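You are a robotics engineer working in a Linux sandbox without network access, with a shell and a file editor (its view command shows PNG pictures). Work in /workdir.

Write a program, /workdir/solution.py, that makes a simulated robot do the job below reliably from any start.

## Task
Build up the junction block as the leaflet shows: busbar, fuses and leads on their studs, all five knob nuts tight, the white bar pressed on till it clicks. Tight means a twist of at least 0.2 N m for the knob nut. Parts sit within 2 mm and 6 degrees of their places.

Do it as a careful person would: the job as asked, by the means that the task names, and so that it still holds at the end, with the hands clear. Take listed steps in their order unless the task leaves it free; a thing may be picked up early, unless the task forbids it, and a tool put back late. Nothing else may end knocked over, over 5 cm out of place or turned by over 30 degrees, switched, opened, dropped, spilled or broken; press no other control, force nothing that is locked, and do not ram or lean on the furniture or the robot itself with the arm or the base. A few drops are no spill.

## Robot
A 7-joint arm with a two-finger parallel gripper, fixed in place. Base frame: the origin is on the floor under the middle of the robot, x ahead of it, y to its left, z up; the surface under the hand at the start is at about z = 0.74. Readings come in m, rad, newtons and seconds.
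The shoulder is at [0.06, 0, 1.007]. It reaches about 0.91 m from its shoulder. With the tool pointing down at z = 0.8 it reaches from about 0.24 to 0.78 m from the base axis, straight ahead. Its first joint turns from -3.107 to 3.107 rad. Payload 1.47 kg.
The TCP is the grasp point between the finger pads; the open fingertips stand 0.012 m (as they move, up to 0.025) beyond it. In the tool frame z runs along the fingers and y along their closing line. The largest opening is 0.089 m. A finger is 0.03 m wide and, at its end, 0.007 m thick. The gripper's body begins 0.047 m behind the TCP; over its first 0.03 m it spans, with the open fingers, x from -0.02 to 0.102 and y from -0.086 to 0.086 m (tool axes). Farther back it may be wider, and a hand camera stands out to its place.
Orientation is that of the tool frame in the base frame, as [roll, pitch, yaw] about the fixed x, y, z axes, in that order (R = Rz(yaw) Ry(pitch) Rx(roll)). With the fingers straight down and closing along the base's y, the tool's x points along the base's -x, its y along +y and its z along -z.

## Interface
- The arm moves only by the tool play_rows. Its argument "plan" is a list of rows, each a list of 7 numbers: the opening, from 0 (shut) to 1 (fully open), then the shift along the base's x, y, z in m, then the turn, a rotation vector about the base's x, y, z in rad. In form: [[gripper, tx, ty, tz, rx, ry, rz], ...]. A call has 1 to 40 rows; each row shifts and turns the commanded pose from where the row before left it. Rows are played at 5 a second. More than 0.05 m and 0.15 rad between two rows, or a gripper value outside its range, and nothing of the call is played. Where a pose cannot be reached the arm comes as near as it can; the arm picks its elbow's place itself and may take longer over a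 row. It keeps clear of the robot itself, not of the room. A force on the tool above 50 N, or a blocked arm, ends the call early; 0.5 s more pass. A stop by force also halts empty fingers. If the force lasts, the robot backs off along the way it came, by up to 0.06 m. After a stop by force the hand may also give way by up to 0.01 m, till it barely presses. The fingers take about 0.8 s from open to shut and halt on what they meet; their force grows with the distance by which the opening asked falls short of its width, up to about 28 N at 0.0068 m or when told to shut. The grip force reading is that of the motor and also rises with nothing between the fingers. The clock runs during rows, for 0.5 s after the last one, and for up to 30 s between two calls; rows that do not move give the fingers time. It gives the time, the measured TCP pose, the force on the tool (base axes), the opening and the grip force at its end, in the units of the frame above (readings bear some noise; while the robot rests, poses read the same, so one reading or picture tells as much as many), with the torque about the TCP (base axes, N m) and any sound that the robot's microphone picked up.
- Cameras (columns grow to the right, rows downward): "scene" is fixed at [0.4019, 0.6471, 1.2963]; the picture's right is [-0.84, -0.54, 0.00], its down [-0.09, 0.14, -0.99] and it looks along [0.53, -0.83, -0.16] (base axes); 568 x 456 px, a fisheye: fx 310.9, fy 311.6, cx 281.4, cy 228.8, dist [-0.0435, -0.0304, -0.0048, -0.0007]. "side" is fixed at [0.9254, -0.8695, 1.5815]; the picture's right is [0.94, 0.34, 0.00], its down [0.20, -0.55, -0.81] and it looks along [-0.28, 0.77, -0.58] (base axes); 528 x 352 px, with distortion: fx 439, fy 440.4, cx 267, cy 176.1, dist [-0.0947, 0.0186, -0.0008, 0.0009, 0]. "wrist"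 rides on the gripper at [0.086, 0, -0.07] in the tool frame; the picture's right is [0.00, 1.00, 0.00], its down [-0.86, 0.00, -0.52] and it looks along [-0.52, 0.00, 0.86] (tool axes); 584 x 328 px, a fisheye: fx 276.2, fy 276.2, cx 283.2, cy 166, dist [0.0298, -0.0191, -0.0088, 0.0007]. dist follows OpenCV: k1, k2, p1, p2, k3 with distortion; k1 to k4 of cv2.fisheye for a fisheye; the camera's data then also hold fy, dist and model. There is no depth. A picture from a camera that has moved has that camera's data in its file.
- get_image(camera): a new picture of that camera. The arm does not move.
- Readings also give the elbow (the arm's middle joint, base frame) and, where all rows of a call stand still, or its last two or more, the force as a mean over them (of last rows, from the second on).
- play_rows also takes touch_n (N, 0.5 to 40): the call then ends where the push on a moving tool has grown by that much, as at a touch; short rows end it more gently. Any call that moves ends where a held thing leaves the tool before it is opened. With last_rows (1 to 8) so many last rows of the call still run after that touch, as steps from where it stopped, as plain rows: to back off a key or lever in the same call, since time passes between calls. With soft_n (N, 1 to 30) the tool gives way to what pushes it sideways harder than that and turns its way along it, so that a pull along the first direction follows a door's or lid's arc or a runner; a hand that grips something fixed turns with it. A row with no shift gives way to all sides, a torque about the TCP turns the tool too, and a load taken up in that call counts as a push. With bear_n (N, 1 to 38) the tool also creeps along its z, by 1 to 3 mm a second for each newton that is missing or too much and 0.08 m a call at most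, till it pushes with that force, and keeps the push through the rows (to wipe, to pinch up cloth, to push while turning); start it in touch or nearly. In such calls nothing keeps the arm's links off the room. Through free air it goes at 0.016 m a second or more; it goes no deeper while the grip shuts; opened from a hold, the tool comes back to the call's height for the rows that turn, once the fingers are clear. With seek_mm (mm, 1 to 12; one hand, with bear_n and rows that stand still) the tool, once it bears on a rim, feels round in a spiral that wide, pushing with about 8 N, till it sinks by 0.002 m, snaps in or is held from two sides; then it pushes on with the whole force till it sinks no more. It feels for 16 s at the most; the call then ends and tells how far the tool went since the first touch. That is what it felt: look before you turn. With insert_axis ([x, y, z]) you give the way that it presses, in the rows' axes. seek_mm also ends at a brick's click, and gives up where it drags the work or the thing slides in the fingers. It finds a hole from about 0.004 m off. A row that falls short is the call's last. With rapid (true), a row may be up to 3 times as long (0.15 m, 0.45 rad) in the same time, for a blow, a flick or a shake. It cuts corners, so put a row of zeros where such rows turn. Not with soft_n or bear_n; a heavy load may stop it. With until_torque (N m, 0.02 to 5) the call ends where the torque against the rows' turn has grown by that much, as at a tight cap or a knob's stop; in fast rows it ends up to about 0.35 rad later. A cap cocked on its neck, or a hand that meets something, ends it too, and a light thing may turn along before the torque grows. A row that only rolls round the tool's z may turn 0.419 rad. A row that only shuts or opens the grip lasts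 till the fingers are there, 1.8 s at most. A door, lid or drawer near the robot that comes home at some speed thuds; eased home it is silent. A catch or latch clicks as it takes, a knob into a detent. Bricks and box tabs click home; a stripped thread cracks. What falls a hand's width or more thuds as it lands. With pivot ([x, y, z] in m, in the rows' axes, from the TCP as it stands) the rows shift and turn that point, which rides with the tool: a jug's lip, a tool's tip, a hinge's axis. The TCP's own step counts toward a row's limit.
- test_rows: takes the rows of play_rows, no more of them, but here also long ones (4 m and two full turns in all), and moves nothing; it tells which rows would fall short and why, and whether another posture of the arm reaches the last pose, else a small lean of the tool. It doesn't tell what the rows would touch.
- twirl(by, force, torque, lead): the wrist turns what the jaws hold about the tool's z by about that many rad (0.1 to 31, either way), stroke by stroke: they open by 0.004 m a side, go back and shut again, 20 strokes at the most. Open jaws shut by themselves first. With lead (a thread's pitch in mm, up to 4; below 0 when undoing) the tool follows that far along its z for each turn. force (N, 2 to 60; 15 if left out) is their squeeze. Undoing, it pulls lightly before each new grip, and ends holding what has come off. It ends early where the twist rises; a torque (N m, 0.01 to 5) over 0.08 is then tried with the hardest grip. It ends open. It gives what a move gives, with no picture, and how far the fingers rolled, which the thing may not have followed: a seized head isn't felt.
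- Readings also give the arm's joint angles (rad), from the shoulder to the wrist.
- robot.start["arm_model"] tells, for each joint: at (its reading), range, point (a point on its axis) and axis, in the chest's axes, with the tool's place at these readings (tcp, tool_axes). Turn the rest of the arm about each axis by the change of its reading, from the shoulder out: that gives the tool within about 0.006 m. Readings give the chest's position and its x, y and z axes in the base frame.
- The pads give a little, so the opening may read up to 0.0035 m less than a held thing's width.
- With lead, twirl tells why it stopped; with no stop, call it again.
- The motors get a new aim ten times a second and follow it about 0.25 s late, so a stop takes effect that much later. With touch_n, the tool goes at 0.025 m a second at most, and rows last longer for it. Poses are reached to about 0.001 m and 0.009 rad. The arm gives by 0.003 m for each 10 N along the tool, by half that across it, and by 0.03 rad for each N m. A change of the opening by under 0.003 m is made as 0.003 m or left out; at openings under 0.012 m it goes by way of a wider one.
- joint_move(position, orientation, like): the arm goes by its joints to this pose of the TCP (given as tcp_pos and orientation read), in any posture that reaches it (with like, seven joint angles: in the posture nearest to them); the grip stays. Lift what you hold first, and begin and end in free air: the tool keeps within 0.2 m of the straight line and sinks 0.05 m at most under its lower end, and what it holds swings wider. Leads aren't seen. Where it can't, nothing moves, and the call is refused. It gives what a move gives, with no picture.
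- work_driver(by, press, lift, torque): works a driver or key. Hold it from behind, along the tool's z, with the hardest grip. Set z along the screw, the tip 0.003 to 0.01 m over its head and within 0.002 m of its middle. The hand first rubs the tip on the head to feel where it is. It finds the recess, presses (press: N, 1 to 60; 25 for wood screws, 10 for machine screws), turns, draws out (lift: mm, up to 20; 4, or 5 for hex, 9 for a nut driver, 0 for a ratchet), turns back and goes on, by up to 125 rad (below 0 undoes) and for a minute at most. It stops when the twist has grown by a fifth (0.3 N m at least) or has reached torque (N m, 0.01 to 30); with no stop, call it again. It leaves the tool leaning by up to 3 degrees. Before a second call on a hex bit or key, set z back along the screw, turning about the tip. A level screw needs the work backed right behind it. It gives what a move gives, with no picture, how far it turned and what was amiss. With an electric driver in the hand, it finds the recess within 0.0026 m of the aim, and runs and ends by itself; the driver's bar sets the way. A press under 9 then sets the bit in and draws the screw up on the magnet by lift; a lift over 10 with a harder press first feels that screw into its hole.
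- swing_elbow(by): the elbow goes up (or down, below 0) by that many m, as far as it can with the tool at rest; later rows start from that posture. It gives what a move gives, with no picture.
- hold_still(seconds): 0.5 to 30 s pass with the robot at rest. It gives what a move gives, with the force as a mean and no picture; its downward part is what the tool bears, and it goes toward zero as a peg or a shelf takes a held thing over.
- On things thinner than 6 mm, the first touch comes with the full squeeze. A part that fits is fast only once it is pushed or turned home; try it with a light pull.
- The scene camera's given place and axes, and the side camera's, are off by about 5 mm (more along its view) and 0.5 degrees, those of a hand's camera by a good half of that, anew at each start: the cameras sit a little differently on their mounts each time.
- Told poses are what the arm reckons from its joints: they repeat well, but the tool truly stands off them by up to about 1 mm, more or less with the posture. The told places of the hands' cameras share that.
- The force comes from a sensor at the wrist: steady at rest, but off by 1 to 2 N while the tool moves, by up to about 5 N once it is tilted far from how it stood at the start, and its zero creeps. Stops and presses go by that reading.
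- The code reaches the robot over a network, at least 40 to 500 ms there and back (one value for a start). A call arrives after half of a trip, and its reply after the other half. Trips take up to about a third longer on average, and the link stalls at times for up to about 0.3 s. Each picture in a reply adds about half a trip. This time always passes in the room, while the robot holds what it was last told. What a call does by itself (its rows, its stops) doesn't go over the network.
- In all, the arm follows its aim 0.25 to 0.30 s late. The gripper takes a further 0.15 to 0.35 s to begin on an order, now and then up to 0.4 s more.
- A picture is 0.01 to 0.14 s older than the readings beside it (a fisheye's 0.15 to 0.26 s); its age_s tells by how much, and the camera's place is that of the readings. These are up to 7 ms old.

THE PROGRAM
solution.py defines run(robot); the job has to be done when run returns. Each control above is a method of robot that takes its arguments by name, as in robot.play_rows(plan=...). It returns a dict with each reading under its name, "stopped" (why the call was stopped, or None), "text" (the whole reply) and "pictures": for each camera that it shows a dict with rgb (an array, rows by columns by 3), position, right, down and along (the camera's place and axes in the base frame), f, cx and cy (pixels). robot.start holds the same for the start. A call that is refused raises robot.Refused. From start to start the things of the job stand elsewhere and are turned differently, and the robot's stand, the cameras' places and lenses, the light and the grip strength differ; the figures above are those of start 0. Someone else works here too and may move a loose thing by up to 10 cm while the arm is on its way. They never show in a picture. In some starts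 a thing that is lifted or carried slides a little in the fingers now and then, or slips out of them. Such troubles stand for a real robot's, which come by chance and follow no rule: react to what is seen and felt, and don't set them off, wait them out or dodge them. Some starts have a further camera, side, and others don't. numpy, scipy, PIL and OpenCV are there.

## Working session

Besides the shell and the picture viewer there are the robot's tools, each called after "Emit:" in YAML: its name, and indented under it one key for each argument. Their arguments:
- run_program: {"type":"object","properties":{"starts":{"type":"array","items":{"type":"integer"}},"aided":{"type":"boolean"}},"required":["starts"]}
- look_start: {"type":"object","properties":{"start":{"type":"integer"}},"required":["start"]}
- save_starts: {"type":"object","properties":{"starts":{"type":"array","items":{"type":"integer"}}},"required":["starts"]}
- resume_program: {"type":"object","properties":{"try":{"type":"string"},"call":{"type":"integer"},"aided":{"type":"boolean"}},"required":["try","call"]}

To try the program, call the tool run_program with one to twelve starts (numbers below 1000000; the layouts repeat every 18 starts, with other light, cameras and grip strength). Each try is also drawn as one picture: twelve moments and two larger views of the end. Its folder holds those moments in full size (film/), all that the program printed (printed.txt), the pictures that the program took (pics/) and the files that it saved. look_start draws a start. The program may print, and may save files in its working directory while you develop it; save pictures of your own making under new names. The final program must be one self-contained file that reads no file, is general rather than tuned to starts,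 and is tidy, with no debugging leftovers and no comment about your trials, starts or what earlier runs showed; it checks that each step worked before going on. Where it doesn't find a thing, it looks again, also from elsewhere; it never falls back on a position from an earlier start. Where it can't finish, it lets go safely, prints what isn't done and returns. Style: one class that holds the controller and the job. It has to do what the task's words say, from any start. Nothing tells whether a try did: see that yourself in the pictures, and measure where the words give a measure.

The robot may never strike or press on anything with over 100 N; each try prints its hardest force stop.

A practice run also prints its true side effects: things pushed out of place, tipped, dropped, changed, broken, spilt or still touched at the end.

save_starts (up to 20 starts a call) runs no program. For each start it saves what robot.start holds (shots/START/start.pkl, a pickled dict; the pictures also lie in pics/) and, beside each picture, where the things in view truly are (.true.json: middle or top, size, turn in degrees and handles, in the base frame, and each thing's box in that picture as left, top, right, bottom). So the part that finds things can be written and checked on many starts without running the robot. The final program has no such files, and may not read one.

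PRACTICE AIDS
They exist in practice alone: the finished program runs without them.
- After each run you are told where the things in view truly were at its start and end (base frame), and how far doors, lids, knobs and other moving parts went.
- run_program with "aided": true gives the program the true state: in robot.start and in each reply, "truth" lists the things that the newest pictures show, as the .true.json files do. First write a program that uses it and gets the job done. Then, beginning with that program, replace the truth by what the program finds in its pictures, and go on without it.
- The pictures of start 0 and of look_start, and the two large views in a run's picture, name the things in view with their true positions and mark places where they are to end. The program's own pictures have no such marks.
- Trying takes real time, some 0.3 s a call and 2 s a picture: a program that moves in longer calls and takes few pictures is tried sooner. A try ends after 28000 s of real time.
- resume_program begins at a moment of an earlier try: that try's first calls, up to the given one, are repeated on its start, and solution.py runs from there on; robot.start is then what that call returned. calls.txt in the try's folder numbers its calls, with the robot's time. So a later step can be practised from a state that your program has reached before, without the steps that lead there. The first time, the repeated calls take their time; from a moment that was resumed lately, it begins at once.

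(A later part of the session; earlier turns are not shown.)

```bash
cd /workdir; sed -n 520,1060p src/c_job.py
```

```text
        shape, known = part.shape, self.scenery(part)
        heights = self.supports(part.name, middle(part), part)
        step = max(0.8, shape.radius / 70)

        def guess(attitudes, near, span):
            poses = [resting(shape, attitude, *carried(near, shape.middle)[:2], z)
                     for attitude in attitudes for z in heights]
            best_by_height = {}
            for found in match(shape, poses, span, step, views, known):
                best_by_height.setdefault(round(lowest(Record(shape=shape, pose=found.pose))), found)
            return [found for found in best_by_height.values() if found.score > 0][:5]

        def spun(attitude, count):
            return [turn(z=yaw) @ attitude for yaw in np.arange(count) * 2 * pi / count]

        def is_propped(pose):
            heights = carried(pose, shape.corners)[:, 2] - self.table_z
            return heights.min() > -2.5 and (part.name == 'nut' or heights.max() > shape.high[2] + 5)

        may_lean = norm((self.cloud(part) - middle(part))[:, :2], axis=1).min() < shape.radius
        if part.name == 'nut':
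            leans = [(lean, LYING) for lean in (0, pi, 1.23, pi / 2)]
            leans += [(lean, LOOSE) for lean in (0.35, 0.9, 1.4, 1.9, pi - 0.35) if may_lean]
            trials = [(found, freedom) for lean, freedom in leans
                      for found in guess(spun(turn(y=lean), 16 if lean % pi else 1), part.pose, 16)]
        else:
            headings = spun(turn(z=bearing(part.pose[:, 0])), 64)[:64 // part.kind.turns]
            slopes = [((0,), LYING)] + [((-0.4, -0.2, 0, 0.2, 0.4), LOOSE)] * int(may_lean)
            span = 16 + 0.6 * shape.radius
            trials = [(found, freedom) for rough in guess(headings, part.pose, span)[:1]
                      for roll, (pitches, freedom) in product(part.kind.lists, slopes)
                      for found in guess([turn(z=yaw) @ rough.pose @ turn(y=pitch) @ rolled(shape, roll)
                                          for yaw in (-0.04, 0, 0.04) for pitch in pitches],
                                         rough.pose, span)]
        untouched = part.name != 'nut' and not part.setbacks    # then it most likely lies flat
        fits, doubt = [], 0.25 if untouched else 0.08
        for found, freedom in trials:
            fit = fit_edges(shape, found.pose, views, known[1:], freedom)
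            apart = abs(fit.pose - found.pose)[2] @ [shape.radius, shape.radius, 0, 1]
            if freedom is LYING or is_propped(fit.pose) and (apart > 3.5 or abs(found.pose[2, 0]) > 0.1):
                fit.fill = match(shape, [fit.pose], step, step, views, known)[0]
                fit.merit = (fit.support + fit.fill.right - doubt * (freedom is LOOSE)
                             + fit.fill.score / max(found.score for found, _ in trials)
                             - 0.15 * (untouched and tilt(fit.pose) > 1))
                fits.append(fit)
        best = max(fits, key=lambda fit: fit.merit, default=None)
        trace('identify', part.name, best, fits, self)
        if best is None or best.fill.right < 0.7 or best.fill.news < 0.15 or best.support < 0.25:
            return False
        # The bar's top and bottom look alike, so it is taken to lie nearest to its known attitude.
        twins = [best.pose @ half_turn(shape, axis) for axis in np.eye(3) if part.name == 'bar']
        part.pose = min([best.pose, *twins], key=lambda pose: norm((pose - part.pose)[:3, :3]))
        return True

    def locate(self, part):
        """Measures the part from close by. If it is gone, looks for it farther and farther off."""
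        for scope in ('near', 'wide', 'all', None):
            views = self.look_at(middle(part), 3, 150 + 0.4 * part.shape.radius, part)
            if self.identify(part, views):
                return
            area = grid((*middle(part)[:2], self.table_z + 10), 220, 2)
            if scope == 'wide':
                views = self.look_at(middle(part), 3, 320, part)
            elif scope == 'all':
                views, area = self.look_around(), grid((300, 0, self.table_z + 10), 950, 3)
            if scope:
                gain = mosaic(views, area, self.scenery(part))[0]
                pose = self.search(part.name, part.shape, views, area, gain, 7, part)
                part.pose = part.pose if pose is None else pose
        self.things = self.known(part)
        raise RuntimeError('it was not found')

    def fit_grip(self, view, freedom, move=np.eye(4)):
        """Fits the held part to the view, from its known grip, moved between the pads."""
        part, pads = self.held, self.tool @ shift(z=TIP - 5)
        return fit_edges(part.shape, pads @ move @ inv(pads) @ self.tool @ part.grip, [view], [],
                         freedom, pads)

    def check_grip(self, view):
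        """Measures anew how the held part sits in the jaws, in case it has slid."""
        part = self.held
        firm = self.fit_grip(view, FIRM)
        pitches = (0,) if part.name == 'nut' else (-0.08, 0, 0.08)
        freedom = (*FIRM[:2], 3, FIRM[3], 0.06 if any(pitches) else FIRM[4], FIRM[5])
        loose = max((self.fit_grip(view, freedom, shift(z=z) @ turn(y=pitch))
                     for z, pitch in product((0, 3, 6), pitches)), key=lambda fit: fit.support)
        trace('inspect', part, firm, loose, 0, self)
        if loose.support > firm.support + 0.04:
            part.grip = inv(self.tool) @ loose.pose

    # ---------------------------------------------------------------------------------- gripping

    def grasp(self, part, way, cloud):
        """The hand's pose and opening for taking the part in that way, or None if it cannot be had."""
        hold, tip = way.hold, tip_length(way.hold.width)
        point = carried(part.pose, np.add(hold.point, (way.along, 0, 0)))
        square = (shift(*point) @ hand(way.heading, way.pitch)
                  @ shift(12 * max(np.sin(way.pitch), 0) - way.aside, 0, hold.depth - tip))
        floor = lowest(part) + 1.3
        if part.name == 'busbar':
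            floor -= 4 if floor > self.table_z + 16 and way.along == 0 else 0.8
        square = shift(z=max(floor - carried(square, [(-15, 0, tip), (15, 0, tip)])[:, 2].min(), 0)) @ square
        tool = about(point, turn(z=way.skew)) @ square
        if not in_reach(tool) or any(norm((tool - miss) * [30, 30, 30, 1]) < 15 for miss in part.misses):
            return None
        # The jaws square a leaning nut up as they close.
        askew = np.cross(square[:3, 1], part.pose[:3, 2]) * (square[:, 1] @ part.pose[:, 2])
        squared = about(point, turn(*askew)) @ part.pose if part.name == 'nut' else part.pose
        load, skin = Record(shape=part.shape, grip=inv(square) @ squared), carried(part.pose, part.shape.skin)
        snug = next((opening for opening in np.arange(hold.width + 6, FULL_OPENING, 3)
                     if self.clearance(tool, opening, skin) > 2.5), None)
        for opening in (min(snug + 6, FULL_OPENING), snug) if snug else ():
            room = min(self.clearance(shift(z=z) @ tool, opening, cloud, load if way.skew else None)
                       for z in ((0, 11, 23, 35) if way.pitch else (0,)))
            if room > 1.2 and self.headroom(tool, opening) > 8:
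                cost = (max(6 - room, 0) + 3 * (opening == snug) + 3 * abs(way.pitch) + 10 * abs(way.skew)
                        + abs(way.along) / 30 + 0.3 * abs(arm_state(tool)[3] - 0.7 * arm_state(self.aim)[3]))
                return Record(tool=tool, grip=load.grip, opening=opening, width=hold.width, cost=cost)
        return None

    def grasps(self, part, pose=None, lists=None):
        """The grasps on the part that are in reach and clear, the best first. Given a pose, those from
        the first lists of ways that will be had there while the block is built up."""
        cloud = self.cloud(part)
        if pose is not None:
            part = Record(**{**vars(part), 'pose': pose})
            cloud = np.vstack([cloud, carried(self.block.pose, BUILT_UP.skin)])
        cloud = cloud[norm(cloud[:, :2] - middle(part)[:2], axis=1) < 420]
        for ways in ways_to_grip(part)[:lists]:
            yield from sorted(filter(None, (self.grasp(part, way, cloud) for way in ways)),
                              key=lambda grasp: grasp.cost)

    def take_hold(self, part):
        """Grips the part where it was measured."""
        for grasp in self.grasps(part):
            self.opening = grasp.opening
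            if self.travel(shift(z=35) @ grasp.tool, grasp.tool):
                break
        else:
            self.drag_out(part)
            raise RuntimeError('it could not be gripped where it lay')
        view, known = self.look(), self.scenery(part)
        fit = fit_edges(part.shape, part.pose, [view], known[1:], (1, 1, *LYING[2:5], 0.02))
        fill = match(part.shape, [fit.pose], 1, 1, [view], known)
        trace('hover', part, fit, fill, grasp, self)
        if not fill or fill[0].right < 0.55 or fit.support < 0.2:
            raise RuntimeError('it is no longer where it was')
        tool, part.pose = fit.pose @ inv(part.pose) @ grasp.tool, fit.pose
        self.play(straight(self.aim, drawn_in(shift(z=30) @ tool), 10))
        short = self.lower(tool, 0, 4)
        part.misses.append(tool)
        if short > 2.5:
            raise RuntimeError('a finger met something on the way down')
        if short > 0:
            self.play([shift(z=0.7) @ self.aim])
        self.set_opening(0)
        trace('gripped', part, short, self)
        if abs(self.width - grasp.width) > 2.5:
            raise RuntimeError('the jaws did not close on it')
        if part.name == 'bar' and abs(self.width - grasp.width) > 1:     # it lies on its other face
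            roll = pi / 2 if self.width < grasp.width else -list_angle(part.pose)
            grasp.grip = grasp.grip @ about(part.shape.middle, turn(x=roll))
        off = carried(inv(tool), self.tool[:3, 3])
        part.grip, part.misses = shift(-off[0], 0, -off[2]) @ grasp.grip, []
        self.held, self.heard = part, ''
        fit = self.fit_grip(self.look(), GRIPPED)
        trace('reference', part, fit, self)
        part.grip = inv(self.tool) @ fit.pose

    def release(self):
        """Opens the jaws and draws them off."""
        if self.held:
            self.held.pose, self.held = self.tool @ self.held.grip, None
        self.set_opening(self.width + 8)
        back = self.aim @ shift(z=-15)
        goal = drawn_in(shift(z=42 + self.aim[2, 3] - back[2, 3]) @ back)
        self.glide(goal, straight(self.aim, back, 5) + straight(back, goal, 15))

    def resting_pitch(self, part):
        """The pitch of the hand at which the held part would stay as it is set down."""
        if part.name == 'nut' or abs(part.grip[1, 0]) > 0.7:
            upright = np.arctan2(part.grip[0, 2], -part.grip[2, 2])
            pitches = wrapped(upright + np.array([0, -pi / 2, pi / 2, pi]))
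        else:
            pitches = wrapped(np.arctan2(part.grip[2, 0], part.grip[0, 0]) + np.array([0, pi]))
        beyond = abs(pitches.clip(*PITCH_LIMITS) - pitches)
        return pitches.clip(*PITCH_LIMITS)[np.argmin(np.maximum(beyond, 0.3))]

    def is_shut_in(self, part):
        """Whether the part can be had now, but hardly once the block is built up."""
        return (norm(middle(part) - middle(self.block)) < 200 + part.shape.radius
                and not any(self.grasps(part, part.pose, 2)) and any(self.grasps(part)))

    def free_patches(self, part, pitch):
        """Places on the table with room for the held part and the fingers, each with a heading for
        the hand, the handiest first."""
        attitude, skin = hand(0, pitch), part.shape.skin
        tips = list(product((-15, 15), (-self.width / 2 - 12, self.width / 2 + 12), [TIP]))
        outline = carried(attitude, np.vstack([carried(part.grip, skin[::len(skin) // 30]), tips]))
        outline = (outline - carried(attitude @ part.grip, part.shape.middle)) @ (1, 1j, 0)
        azimuth, radius, roll = (axis.ravel() for axis in np.meshgrid(
            np.arange(-1.6, 1.6, 0.04), np.arange(380, 730, 20), np.arange(-2.5, 2.6, 0.25)))
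        spots = SHOULDER[0] + radius * np.exp(1j * azimuth)
        points = spots[:, None] + np.exp(1j * (azimuth + roll))[:, None] * outline
        points = np.stack([points.real, points.imag, 0 * points.real], -1)
        local = carried(inv(self.table.pose), points)[..., :2]
        room = (self.table.shape.high[:2] - abs(local)).min((1, 2)) - 15
        gaps = cKDTree(self.cloud()[:, :2]).query(points[room > 8, :, :2], distance_upper_bound=80)[0]
        room[room > 8] = np.minimum(room[room > 8], gaps.min(1))
        strain = abs(abs(roll) - 1.5) if abs(pitch) > 0.4 else abs(roll - arm_state(self.aim)[3] / 2)
        cost = (abs(spots - self.aim[:2, 3] @ (1, 1j)) + 10 * (60 - room).clip(0) + 60 * strain
                + 2 * (radius - 620).clip(0))
        return [(spots[i].real, spots[i].imag, azimuth[i] + roll[i])
                for i in np.argsort(cost) if room[i] > 8]

    def set_down_poses(self, part):
        """The hand's poses that set the held part down where it can be taken up well."""
        pitch, cloud = self.resting_pitch(part), self.cloud()
        for lists, (x, y, heading) in product((1, 2, 0), self.free_patches(part, pitch)[:700]):
            pose = resting(part.shape, hand(heading, pitch) @ part.grip, x, y, self.table_z)
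            tool = pose @ inv(part.grip)
            if (in_reach(tool) and self.headroom(tool, self.width) > 8
                    and self.clearance(tool, self.width + 10, cloud) > 6
                    and (not lists or any(self.grasps(part, pose, lists)))):
                yield tool

    def put_down(self):
        """Sets the held part down on a free patch of the table."""
        part = self.held
        for tool in islice(self.set_down_poses(part), 40):
            if not self.travel(shift(z=40) @ tool, tool):
                continue
            short = self.lower(tool, 6, 3)
            trace('down', part, short, self)
            if short < 10:
                return self.release()
            self.rise(35)
        raise RuntimeError('there is no room to set it down')

    def touch(self, tool):
        """Lowers the fingertips onto a part that they should meet in that pose."""
        short = self.lower(tool, 5, 2.5)
        trace('wipe', short, self)
        if abs(short) > 4:
            raise RuntimeError('it was not felt where it was seen')

    def wipe(self, part, point, move, attitudes, follows=1.0):
        """Sets the shut fingertips on the part and draws them along, so that it follows by that
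        share of the move; tells whether there was room for it."""
        cloud, skin = self.cloud(part), carried(part.pose, part.shape.skin)
        gaps = cKDTree(cloud[cloud[:, 2] > lowest(part) + 2]).query(
            skin + np.linspace(0, follows, 6)[:, None, None] * move, distance_upper_bound=6)[0].min(1)
        if gaps.min() < min(gaps[0] - 0.5, 5):
            return False
        for attitude in attitudes:
            tool = shift(*point) @ attitude @ shift(15 * np.sign(attitude[2, 0].round(2)), 0, -TIP)
            if all(in_reach(pose) and self.clearance(pose, 0, cloud) > 2 for pose in (tool, shift(*move) @ tool)):
                self.opening = 0
                if self.travel(shift(z=30) @ tool, tool):
                    self.touch(tool)
                    self.play(straight(self.aim, shift(*move) @ self.aim, 1.5), still=2, bear_n=6)
                    trace('wiped', (self.tool - tool)[:3, 3], self)
                    self.aim, part.pose = self.tool, shift(*follows * move) @ part.pose
                    self.rise(35)
                    return True
        return False

    def roll_over(self, lead, listing):
        """Rolls a lead onto its ring's face; tells whether there was room for it."""
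        heading = bearing(lead.pose[:, 0]) + pi / 2
        move = 2.3 * CABLE * listing * np.array([np.cos(heading), np.sin(heading), 0])
        point = carried(lead.pose, (lead.shape.low[0], 0, CABLE)) + (0, 0, CABLE) - move / 4
        return self.wipe(lead, point, move, [hand(heading), hand(heading + pi)], 0.5)

    def tip_over(self, bar, listing):
        """Tips the bar a quarter turn toward upright: one pad is set on the edge of its top, drawn
        outward and pushed down. Tells whether there was room for it."""
        frame = shift(*middle(bar)[:2], lowest(bar)) @ turn(z=bearing(bar.pose[:, 0]) + pi * (listing < 0))
        _, half, height = carried(inv(frame) @ bar.pose, bar.shape.corners).max(0)
        steps = [shift(*frame[:3, :3] @ (0, y, z)) for y, z in ((0, -1), (8.5, -2.5), (10.5, -11))]
        self.opening, cloud = 40, self.cloud(bar)
        if box_distance(carried(inv(bar.pose), cloud), bar.shape.low, bar.shape.high) < 7:
            return False
        for heading in (0, pi):
            tool = frame @ shift(0, half - 4.5 - self.opening / 2, height + TIP) @ hand(heading)
            if all(in_reach(step @ tool) and self.clearance(step @ tool, self.opening, cloud) > 2
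                   for step in steps) and self.travel(shift(z=30) @ tool, tool):
                self.touch(tool)
                stops = [step @ self.aim for step in steps]
                self.play([stops[0], *straight(*stops[:2], 1.5), *straight(*stops[1:], 1.5)], still=1,
                          touch_n=20)
                # Half of the turn is taken as done; the next look tells on which face it lies.
                bar.pose = about(middle(bar), turn(*-pi / 4 * frame[:3, 0])) @ bar.pose
                self.rise(40)
                return True
        return False

    def turn_over(self, part):
        """Turns a lead or the bar that lies on its side or back; tells whether it did."""
        means = {'lead': self.roll_over, 'bar': self.tip_over}.get(part.name.split()[-1])
        listing = list_angle(part.pose)
        return means and abs(listing) > 0.6 and lowest(part) < self.table_z + 3 and means(part, listing)

    def drag_out(self, part):
        """Drags the part toward where it can be gripped, if there is such a place near by."""
        skin = carried(part.pose, part.shape.skin)
        top = skin[skin[:, 2] > skin[:, 2].max() - 1]
        points = {norm(top - spot, axis=1).argmin() for spot in (top.mean(0), *skin[::len(skin) // 6])}
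        points = sorted(top[list(points)], key=lambda point: norm(point - top.mean(0)))
        attitudes = [hand(bearing(middle(part) - SHOULDER) + roll, pitch)
                     for pitch in PITCHES for roll in np.arange(-2.4, 2.5, 0.3)]
        for length, (x, y) in product((25, 50, 90), ring(1, 12)):
            move = length * np.array([x, y, 0])
            if any(self.grasps(part, shift(*move) @ part.pose, 3)) and any(
                    self.wipe(part, point, move, attitudes) for point in points):
                return

    # -------------------------------------------------------------------------------- assembling

    def seat_poses(self, part, place):
        """The hand's poses that bring the held part to its place, the best first."""
        cloud, turns = self.cloud(), part.kind.turns
        if part.name == 'nut' and (abs(carried(part.grip, HOLDS['nut'].point)[0]) > 1.5
                                   or part.grip[2, 2] > -np.cos(0.05)):
            return []
        wanted = 2.5 if part.name == 'nut' else 0
        tools = [place @ turn(z=2 * pi * k / turns) @ inv(part.grip) for k in range(turns)]
        tools = [leaned_in(tool, place[:3, 3], part.kind.hover + 12) for tool in tools
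                 if tilt(tool) > pi - 0.2 and norm(overreach(tool)) < 8]
        tools = [tool for tool in tools if in_reach(tool)]
        tools.sort(key=lambda tool: abs(arm_state(tool)[3] - wanted))
        return [tool for tool in tools[:3]
                if self.clearance(shift(z=3.5) @ tool, self.width + 6, cloud) > 0.5]

    def thread_on(self, part, place):
        """Lowers the held part onto its studs or pins; tells whether its grip allowed that."""
        hover, rest = part.kind.hover, part.kind.rest
        if not any(self.travel(shift(z=hover) @ tool, tool) for tool in self.seat_poses(part, place)):
            return False
        for nudge in NUDGES if part.name == 'nut' else NUDGES[:2]:
            view = self.look()
            self.check_grip(view)
            part.pose = self.tool @ part.grip
            block = fit_edges(self.block.shape, self.block.pose, [view], self.known(self.block), SETTLED,
                              searches=(2, 1.5))
            target = block.pose @ inv(self.block.pose) @ place @ shift(*nudge)
            tool = min(self.seat_poses(part, target), key=lambda tool: norm(tool - self.aim), default=None)
            if tool is None or norm(rotation_vector(tool @ inv(self.aim))) > 0.5:
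                return False
            self.play(straight(self.aim, shift(z=hover - 2) @ tool, 10))
            short = self.lower(tool, 2, 3)
            trace('thread', part, short, block, target, self)
            if short > rest and part.name != 'nut':
                self.play([], still=6, bear_n=3, seek_mm=3)
                self.aim, short = self.tool, self.tool[2, 3] - tool[2, 3]
                trace('thread', part, short, block, target, self)
            if short < rest and (part.name != 'nut' or self.start_thread()):
                part.pose = self.aim @ part.grip
                return True
            self.glide(shift(z=hover) @ tool)
        return False

    def stroke(self, start, angle):
        """The poses that turn a nut down its thread by the angle."""
        return [start @ turn(z=part * angle) @ shift(z=part * angle / (2 * pi) * THREAD)
                for part in np.arange(1, 13) / 12]

    def start_thread(self):
        """Turns the nut onto its stud and tries with a light pull whether the thread has taken."""
        start = self.aim
        free = self.play(self.stroke(start, STROKE), bear_n=4, until_torque=0.15)
        self.bear(1, 2)
        turned = self.aim
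        fast = not self.play(straight(turned, shift(z=4) @ turned, 1), touch_n=3)
        trace('start', free, fast, (self.tool - start)[2, 3], (turned - start)[2, 3], self)
        if fast and self.reply['stopped'] and 'left the tool' in self.reply['stopped']:
            raise RuntimeError('it slipped out of the jaws')
        self.aim = shift(z=self.tool[2, 3] - turned[2, 3]) @ turned
        if fast and free:
            return True
        angle = (arm_state(start)[3] - arm_state(turned)[3]) % (2 * pi)
        self.play(self.stroke(self.aim, -angle))
        return False

    def run_down(self, nut, place):
        """Runs the started nut down its stud in long strokes."""
        left = nut.pose[2, 3] - place[2, 3]
        end = self.aim @ shift(*carried(nut.grip, HOLDS['nut'].point)[:2])
        self.held = None
        while left > 1.6:
            self.set_opening(self.width + 8)
            self.glide(end)
            self.play([end @ turn(z=-part * STROKE) for part in np.arange(1, 13) / 12])
            self.set_opening(0)
            if abs(self.width - HOLDS['nut'].width) > 2.5:
                raise RuntimeError('it came off its stud')
            turned = self.play(self.stroke(self.aim, STROKE), until_torque=0.15)
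            trace('stroke', left, turned, place, self)
            if not turned:
                break
            end, left = self.aim, left - STROKE / (2 * pi) * THREAD

    def tighten(self, place):
        """Turns the nut between the jaws till it is tight."""
        self.held = None
        for _ in range(5):
            self.note(self.robot.twirl(by=12, force=15, lead=THREAD, torque=0.3))
            self.aim, self.opening = self.tool, self.width
            trace('twirl', place, self)
            if 'torque asked for' in self.reply['text']:
                return self.rise(40)
        raise RuntimeError('it did not come tight')

    def press_home(self, bar, place):
        """Lets go of the bar on its pins and presses it down with shut fingers till it clicks."""
        self.release()
        self.set_opening(0)
        for along, force in ((0, 31), (0, 38), (-55, 34), (55, 34)):
            point = place @ shift(along, 0, bar.shape.high[2] + TIP)
            tool = min((point @ hand(heading) for heading in (0, pi)), key=lambda tool: norm(tool - self.aim))
            self.glide(shift(z=15) @ tool)
            self.lower(tool, 4, 4)
            self.bear(force, 9)
            trace('press', force, self.heard, tool, self)
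            if 'snap' in self.heard or 'click' in self.heard:
                self.rise(20)
                return self.set_opening(40)
        bar.pose = place @ half_turn(bar.shape, (1, 0, 0))
        raise RuntimeError('it did not click, so it is taken to lie upside down')

    def is_seated(self, part, place):
        """Looks whether the part sits in its place."""
        view, known = self.look(), self.scenery(part)
        fit = fit_edges(part.shape, place, [view], known[1:], LYING)
        fill = match(part.shape, [fit.pose], 1, 1, [view], known)
        error = inv(place) @ fit.pose
        trace('seated', part, fit, fill, error, self)
        return (bool(fill) and fill[0].right > 0.65 and fit.support > 0.2 and norm(error[:3, 3]) < 3
                and (part.name == 'nut' or abs(bearing(error[:, 0])) < 0.05))

    def next_part(self, name, place):
        """The loose part to take next for the step: a nut left on its stud, a part that would get
        shut in, or else the nearest of that name. None if there is none."""
        loose = [thing for thing in self.things
                 if not thing.done and thing.name in (later for later, _ in self.to_do)]
        parts = ([part for part in loose if is_on_stud(part, place)]
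                 or [part for part in loose if part.setbacks < 3 and self.is_shut_in(part)]
                 or [part for part in loose if part.name == name])
        return min(parts, default=None, key=lambda part: norm(middle(part) - self.block.pose[:3, 3])
                   + 300 * (tilt(part.pose) > 2) + 1000 * (part.setbacks // 3))

    def attempt(self, part, name, place):
        """Works on the part for the step of that name; tells whether the step is then done."""
        self.locate(part)
        if self.turn_over(part):
            return False
        self.take_hold(part)
        if not is_on_stud(part, place):
            self.rise(35)
            if part.name != name or not self.thread_on(part, place):
                self.put_down()
                return False
            if name == 'nut':
                self.run_down(part, place)
        if name == 'nut':
            self.tighten(place)
        elif name == 'bar':
            self.press_home(part, place)
        else:
            self.release()
        if not self.is_seated(part, place):
            raise RuntimeError('it does not sit in its place')
        part.pose, part.done = place, True
        return True

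    def install(self, name, seat):
        """Puts one part in its place."""
        place, part, setback, searches = self.block.pose @ seat, None, None, 0
        for _ in range(20):
            try:
                if setback:
                    self.let_go()
                    setback = None
                self.unwind()
                part = self.next_part(name, place)
                if part:
                    if self.attempt(part, name, place):
                        return
                elif searches < 4:
                    searches += 1
                    self.find_parts(self.look_around() if searches % 2 else self.look_over_block())
                else:
                    setback = 'it was not found'
                    break
            except (RuntimeError, self.robot.Refused) as error:
                setback = error
                if part:
                    part.setbacks += 1
                print(f'{name}: {error}')
        raise RuntimeError(f'{name}: {setback or "it could not be brought onto its place"}')

    def let_go(self):
        """Frees the hand after a setback."""
        part = self.held
        if part and self.width < 1.2:
            x, y, _ = carried(self.tool @ part.grip, part.shape.middle)
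            part.pose, self.held = resting(part.shape, self.tool @ part.grip, x, y, self.table_z), None
        if self.held:
            self.rise(20)
            self.put_down()
        elif self.tool[2, 3] < self.table_z + 160:
            self.release()

    def withdraw(self):
        """Leaves the hand empty and clear of the work."""
        if self.held or self.opening == 0:
            try:
                self.let_go()
            except (RuntimeError, self.robot.Refused):
                if self.held:
                    self.lower(self.aim, self.aim[2, 3] - self.table_z, 3)
                self.set_opening(self.width + 8)
        self.play(straight(self.aim, shift(z=60) @ self.aim, 30))

    def run(self):
        try:
            self.take_stock()
            while self.to_do:
                self.install(*self.to_do[0])
                self.to_do.pop(0)
        except (RuntimeError, self.robot.Refused) as error:
            print(f'Stopped: {error}. Not done:', ', '.join(name for name, _ in self.to_do))
        else:
            print('The junction block is built up.')
        self.withdraw()


def run(robot):
    JunctionBlockJob(robot).run()
```

```bash
cd /workdir; cat src/a_geometry.py
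```

```text
"""Builds up the junction block: busbar, two fuses, three leads, five knob nuts, white bar.

Everything is found with the wrist camera, by comparing its pictures with solid models of the
things on the table. Lengths are in mm, angles in rad, and poses are 4 x 4 matrices.
"""
from collections import Counter
from itertools import islice, product
from types import SimpleNamespace as Record

import cv2
import numpy as np
from numpy import pi
from numpy.linalg import inv, norm
from scipy.spatial import cKDTree

# ---------------------------------------------------------------------------------------- poses


def shift(x=0.0, y=0.0, z=0.0):
    pose = np.eye(4)
    pose[:3, 3] = x, y, z
    return pose


def turn(x=0.0, y=0.0, z=0.0):
    """The turn by the rotation vector (x, y, z)."""
    pose = np.eye(4)
    pose[:3, :3] = cv2.Rodrigues(np.array([x, y, z], float))[0]
    return pose


def about(point, rotation):
    return shift(*point) @ rotation @ shift(*-point)


def rotation_vector(pose):
    return cv2.Rodrigues(np.ascontiguousarray(pose[:3, :3]))[0].ravel()


def carried(pose, points):
    return np.asarray(points, float) @ pose[:3, :3].T + pose[:3, 3]


def bearing(vector):
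    return np.arctan2(vector[1], vector[0])


def wrapped(angle):
    return (angle + pi) % (2 * pi) - pi


def tilt(pose):
    """The angle between the pose's z axis and the vertical."""
    return np.arccos(np.clip(pose[2, 2], -1, 1))


def list_angle(pose):
    """How far the pose is rolled about its own x axis from upright."""
    return np.arctan2(pose[2, 1], pose[2, 2])


def hand(heading, pitch=0.0):
    """The tool pointing down with its camera toward heading; pitch swings the fingers that way."""
    return turn(z=heading) @ turn(y=-pitch) @ np.diag([1.0, -1.0, -1.0, 1.0])


# --------------------------------------------------------------------------------------- solids

# How each material may look in a picture that is balanced to make the mat look like MAT.
MAT = (70, 98, 84)
GREYS = [(12, 12, 12), (30, 31, 31), (52, 53, 55), (85, 85, 87), (130, 132, 134), (185, 188, 192),
         (240, 240, 240)]
LOOKS = {
    'mat': [MAT, (40, 58, 49), (105, 135, 120)],
    'black': GREYS[:3],
    'slate': GREYS[:4],
    'white': GREYS[3:],
    'steel': GREYS[2:],
    'yellow': [(200, 190, 60), (130, 118, 30), (235, 230, 120)],
    'blue': [(43, 70, 155), (25, 40, 90), (90, 120, 190)],
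    'red': [(175, 58, 55), (100, 25, 22)],
    'green': [(45, 112, 64), (55, 160, 85), (105, 175, 125)],
    'copper': [(126, 65, 29), (215, 140, 80), (70, 40, 18)],
    'brass': [(150, 115, 45), (66, 50, 20), (130, 118, 30), (70, 40, 18)],
}
MATERIALS = [*LOOKS, 'any']
SAMPLES = sorted({rgb for looks in LOOKS.values() for rgb in looks})
SAMPLE_USE = np.array([[rgb in looks for looks in LOOKS.values()] for rgb in SAMPLES], np.float32)


def prism(bottom, top, material):
    """The convex solid between two polygons. With the material None it is a hole."""
    bottom, top = np.array(bottom, float), np.array(top, float)
    n = len(bottom)
    i, j = np.arange(n), np.roll(np.arange(n), -1)
    corners = np.vstack([bottom, top])
    normals = np.vstack([np.cross(bottom[j] - bottom, top - bottom)]
                        + [np.cross(end[1] - end[0], end[2] - end[1]) for end in (bottom, top)])
    on_face = np.vstack([bottom, bottom[:1], top[:1]])
    outward = np.sign(((on_face - corners.mean(0)) * normals).sum(1))
    normals *= (outward / norm(normals, axis=1))[:, None]
    return Record(
        corners=corners, material=material,
        planes=np.c_[normals, -(normals * on_face).sum(1)],
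        edges=np.vstack([np.c_[i, j], np.c_[i + n, j + n], np.c_[j, j + n]]),
        edge_faces=np.vstack([np.c_[i, np.full(n, n)], np.c_[i, np.full(n, n + 1)], np.c_[i, j]]))


def box(xs, ys, zs, material, inset=(0, 0)):
    """A box whose bottom and top may be drawn in all round."""
    (x0, x1), (y0, y1) = sorted(xs), sorted(ys)
    return prism(*[[(x0 + c, y0 + c, z), (x1 - c, y0 + c, z), (x1 - c, y1 - c, z),
                    (x0 + c, y1 - c, z)] for z, c in zip(zs, inset)], material)


def bevelled_box(xs, ys, zs, material, bevel):
    return [box(xs, ys, (zs[0], zs[1] - bevel), material),
            box(xs, ys, (zs[1] - bevel, zs[1]), material, (0, bevel))]


def ring(radius, sides):
    angles = np.arange(sides) * 2 * pi / sides
    return radius * np.c_[np.cos(angles), np.sin(angles)]


def post(x, y, zs, radius, material, top_radius=None):
    """An upright cylinder or cone."""
    return prism(*[np.c_[ring(r, 24) + (x, y), np.full(24, z)]
                   for z, r in zip(zs, (radius, top_radius or radius))], material)


def rod(xs, z, radius, material, sides=24):
    """A cylinder along x."""
    return prism(*[np.c_[np.full(sides, x), ring(radius, sides) + (0, z)] for x in xs], material)


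def between(a, b, spacing):
    """Evenly spread points on the lines from the points a to the points b."""
    count = int(np.ceil(np.max(norm(b - a, axis=-1)) / spacing))
    return (a + np.multiply.outer((np.arange(count) + 0.5) / count, b - a)).reshape(-1, 3)


def model(solids, spacing=3.0):
    """A shape: its solids, points on their edges for the camera and on their skin for the hand."""
    marks, skin = [], []
    for solid in solids:
        for (a, b), faces in zip(solid.corners[solid.edges], solid.planes[solid.edge_faces]):
            sharp = faces[0, :3] @ faces[1, :3] < 0.75
            if sharp or solid.material:
                marks += [[*point, *(b - a) / norm(b - a), *faces.ravel(), sharp,
                           solid.material is None] for point in between(a, b, spacing / 2)]
        if solid.material:
            ends = np.array(np.split(solid.corners, 2)).swapaxes(0, 1)
            rims = np.vstack([ends, between(ends, np.roll(ends, 1, 0), spacing).reshape(-1, 2, 3)])
            skin += [rims.reshape(-1, 3), between(rims, rims.mean(0), 2 * spacing),
                     between(rims[:, 0], rims[:, 1], spacing)]
    skin = np.vstack(skin)
    skin = skin[np.unique((skin / spacing * 1.5).round(), axis=0, return_index=True)[1]]
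    corners = np.vstack([solid.corners for solid in solids if solid.material])
    low, high = corners.min(0), corners.max(0)
    return Record(solids=solids, marks=np.array(marks), skin=skin, corners=corners, low=low,
                  high=high, middle=(low + high) / 2, radius=norm(high - low) / 2)


# --------------------------------------------------------------------------------------- things

DECK = 30.0
STUDS = [(0, 55, 40), (0, 0, 40), (0, -55, 40), (-51, 55, 43), (-51, -55, 43)]


def block_model():
    """The origin lies on the table under the middle rear stud; x points away from the cradle."""
    solids = [box((-153.6, 32.6), (-107.7, 107.7), (0, 7.6), 'white'),
              *bevelled_box((-73, 22.6), (-88, 88), (7.6, DECK), 'slate', 3),
              box((-144, -73), (-88, 88), (7.6, 20.6), 'slate'),
              box((-144, -128), (-88, 88), (20.6, 44.2), 'slate')]
    for x, y, seat in STUDS:
        solids += [post(x, y, (DECK, seat), 11, 'slate'),
                   post(x, y, (seat, seat + 13.2), 4, 'steel')]
    for side in (1, -1):
        solids += [box((-144, -128), (side * a, side * b), (44.2, 59), 'slate')
                   for a, b in ((7.25, 47.75), (62.25, 88))]
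        solids += [post(-136, side * 77, (59, 66.2), 3.6, 'steel'),
                   post(-136, side * 77, (66.2, 70), 3.6, 'steel', 2)]
        solids += [post(x, side * 101.5, (7.6, 10.5), 3.5, 'slate') for x in (-147, 25.8)]
    return model(solids, 4.0)


def board_model():
    """The board on whose two ribs the busbar is laid out."""
    return model([box((-100, 100), (-47.5, 47.5), (0, 8), 'white'),
                  *[box((x - 4, x + 4), (-43.5, -9.5), (8, 18), 'white') for x in (-38, 38)],
                  *[post(x, 24.5, (8, 18), 3, 'white') for x in (-80, -40, 0, 40, 80)]])


def busbar_model():
    return model([box((-67, 67), (-10, 10), (0, 3), 'copper')]
                 + [post(x, 0, (0, 3), 4.5, None) for x in (-55, 0, 55)])


def fuse_model(colour):
    solids = bevelled_box((-14, 14), (-9.5, 9.5), (0, 13.6), colour, 1.5)
    for side in (1, -1):
        solids += [box((side * 14, side * 20.7), (-7, 7), (3, 4.1), 'steel'),
                   post(side * 25.5, 0, (3, 4.1), 8.5, 'steel'),
                   post(side * 25.5, 0, (3, 4.1), 4.4, None)]
    return model(solids)


def lead_model(colour, length):
    """The origin lies under the middle of the ring; the cable runs along -x."""
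    wedge = [[(x, -half, low), (x, half, low), (x, half, high), (x, -half, high)]
             for x, half, low, high in ((-12.5, 6.5, 0, 2.4), (-18, 3.2, 0.8, 11.8))]
    return model([post(0, 0, (0, 2.4), 9, 'steel'), post(0, 0, (0, 2.4), 4.35, None),
                  box((-12.5, -6.2), (-6.5, 6.5), (0, 2.4), 'steel'), prism(*wedge, 'steel'),
                  rod((-29.5, -18), 6.3, 6.3, 'steel', 6), rod((-51.7, -29.5), 6.3, 6.5, 'black'),
                  rod((16.5 - length, -51.7), 6.3, 6.3, colour),
                  rod((5.7 - length, 16.5 - length), 6.3, 6.3, 'white'),
                  rod((-length, 5.7 - length), 6.3, 6.3, colour)])


def nut_model():
    return model([post(0, 0, (0, 4.8), 7.8, 'brass'), post(0, 0, (4.8, 15.8), 7.9, 'black', 8.9),
                  post(0, 0, (15.8, 26.3), 13.45, 'black'),
                  post(0, 0, (26.3, 27.5), 13.45, 'black', 12.4)])


def bar_model():
    return model([box((-88, 88), (-8, 8), (0, 14), 'white')]
                 + [post(x, 0, (0, 14), 3.9, None) for x in (-77, 77)])


def leaflet_model(material):
    """The origin lies in the middle of the foot of the printed face, which leans toward +x. The
    skin stands off, the more the higher, to keep the arm well away."""
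    section = [(0, 0), (193, 0), (160, 265)]
    shape = model([prism(*[[(x, y, z) for x, z in section] for y in (-210, 210)], material)], 8.0)
    shape.skin += shape.skin[:, 2:] * (shape.skin * (0, 1 / 2500, 0) + (-0.1, 0, 0.06))
    return shape


TIP = 24.5      # how far the shut fingers stand out beyond the TCP
FULL_OPENING = 88.8


def tip_length(opening):
    return np.interp(opening, [31, 53, 70, 89], [TIP, 22.5, 18.7, 12.6])


def finger_boxes(opening):
    """Low and high corners of the boxes that make up the finger on the tool's +y side."""
    return np.array([[(-half, opening / 2, -47), (half, opening / 2 + thick, tip_length(opening) - back)]
                     for half, thick, back in ((15, 7, 0), (15, 12.5, 13), (19, 22, 36), (20, 45, 52))])


def body_boxes(opening):
    """The same for the rest of the hand, with its camera."""
    half = 58 + 0.32 * opening
    return np.array([[(-20, 0, -77), (102, half, -47)], [(-45, 0, -130), (120, half, -77)],
                     [(-45, 0, -280), (45, 50, -130)]])


SHAPES = {'block': block_model(), 'board': board_model(), 'busbar': busbar_model(),
          'nut': nut_model(), 'bar': bar_model(),
          **{colour + ' fuse': fuse_model(colour) for colour in ('blue', 'yellow', 'green')},
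          **{colour + ' lead': lead_model(colour, length)
             for colour, length in (('blue', 135.3), ('yellow', 135.3), ('red', 186.3))}}
```

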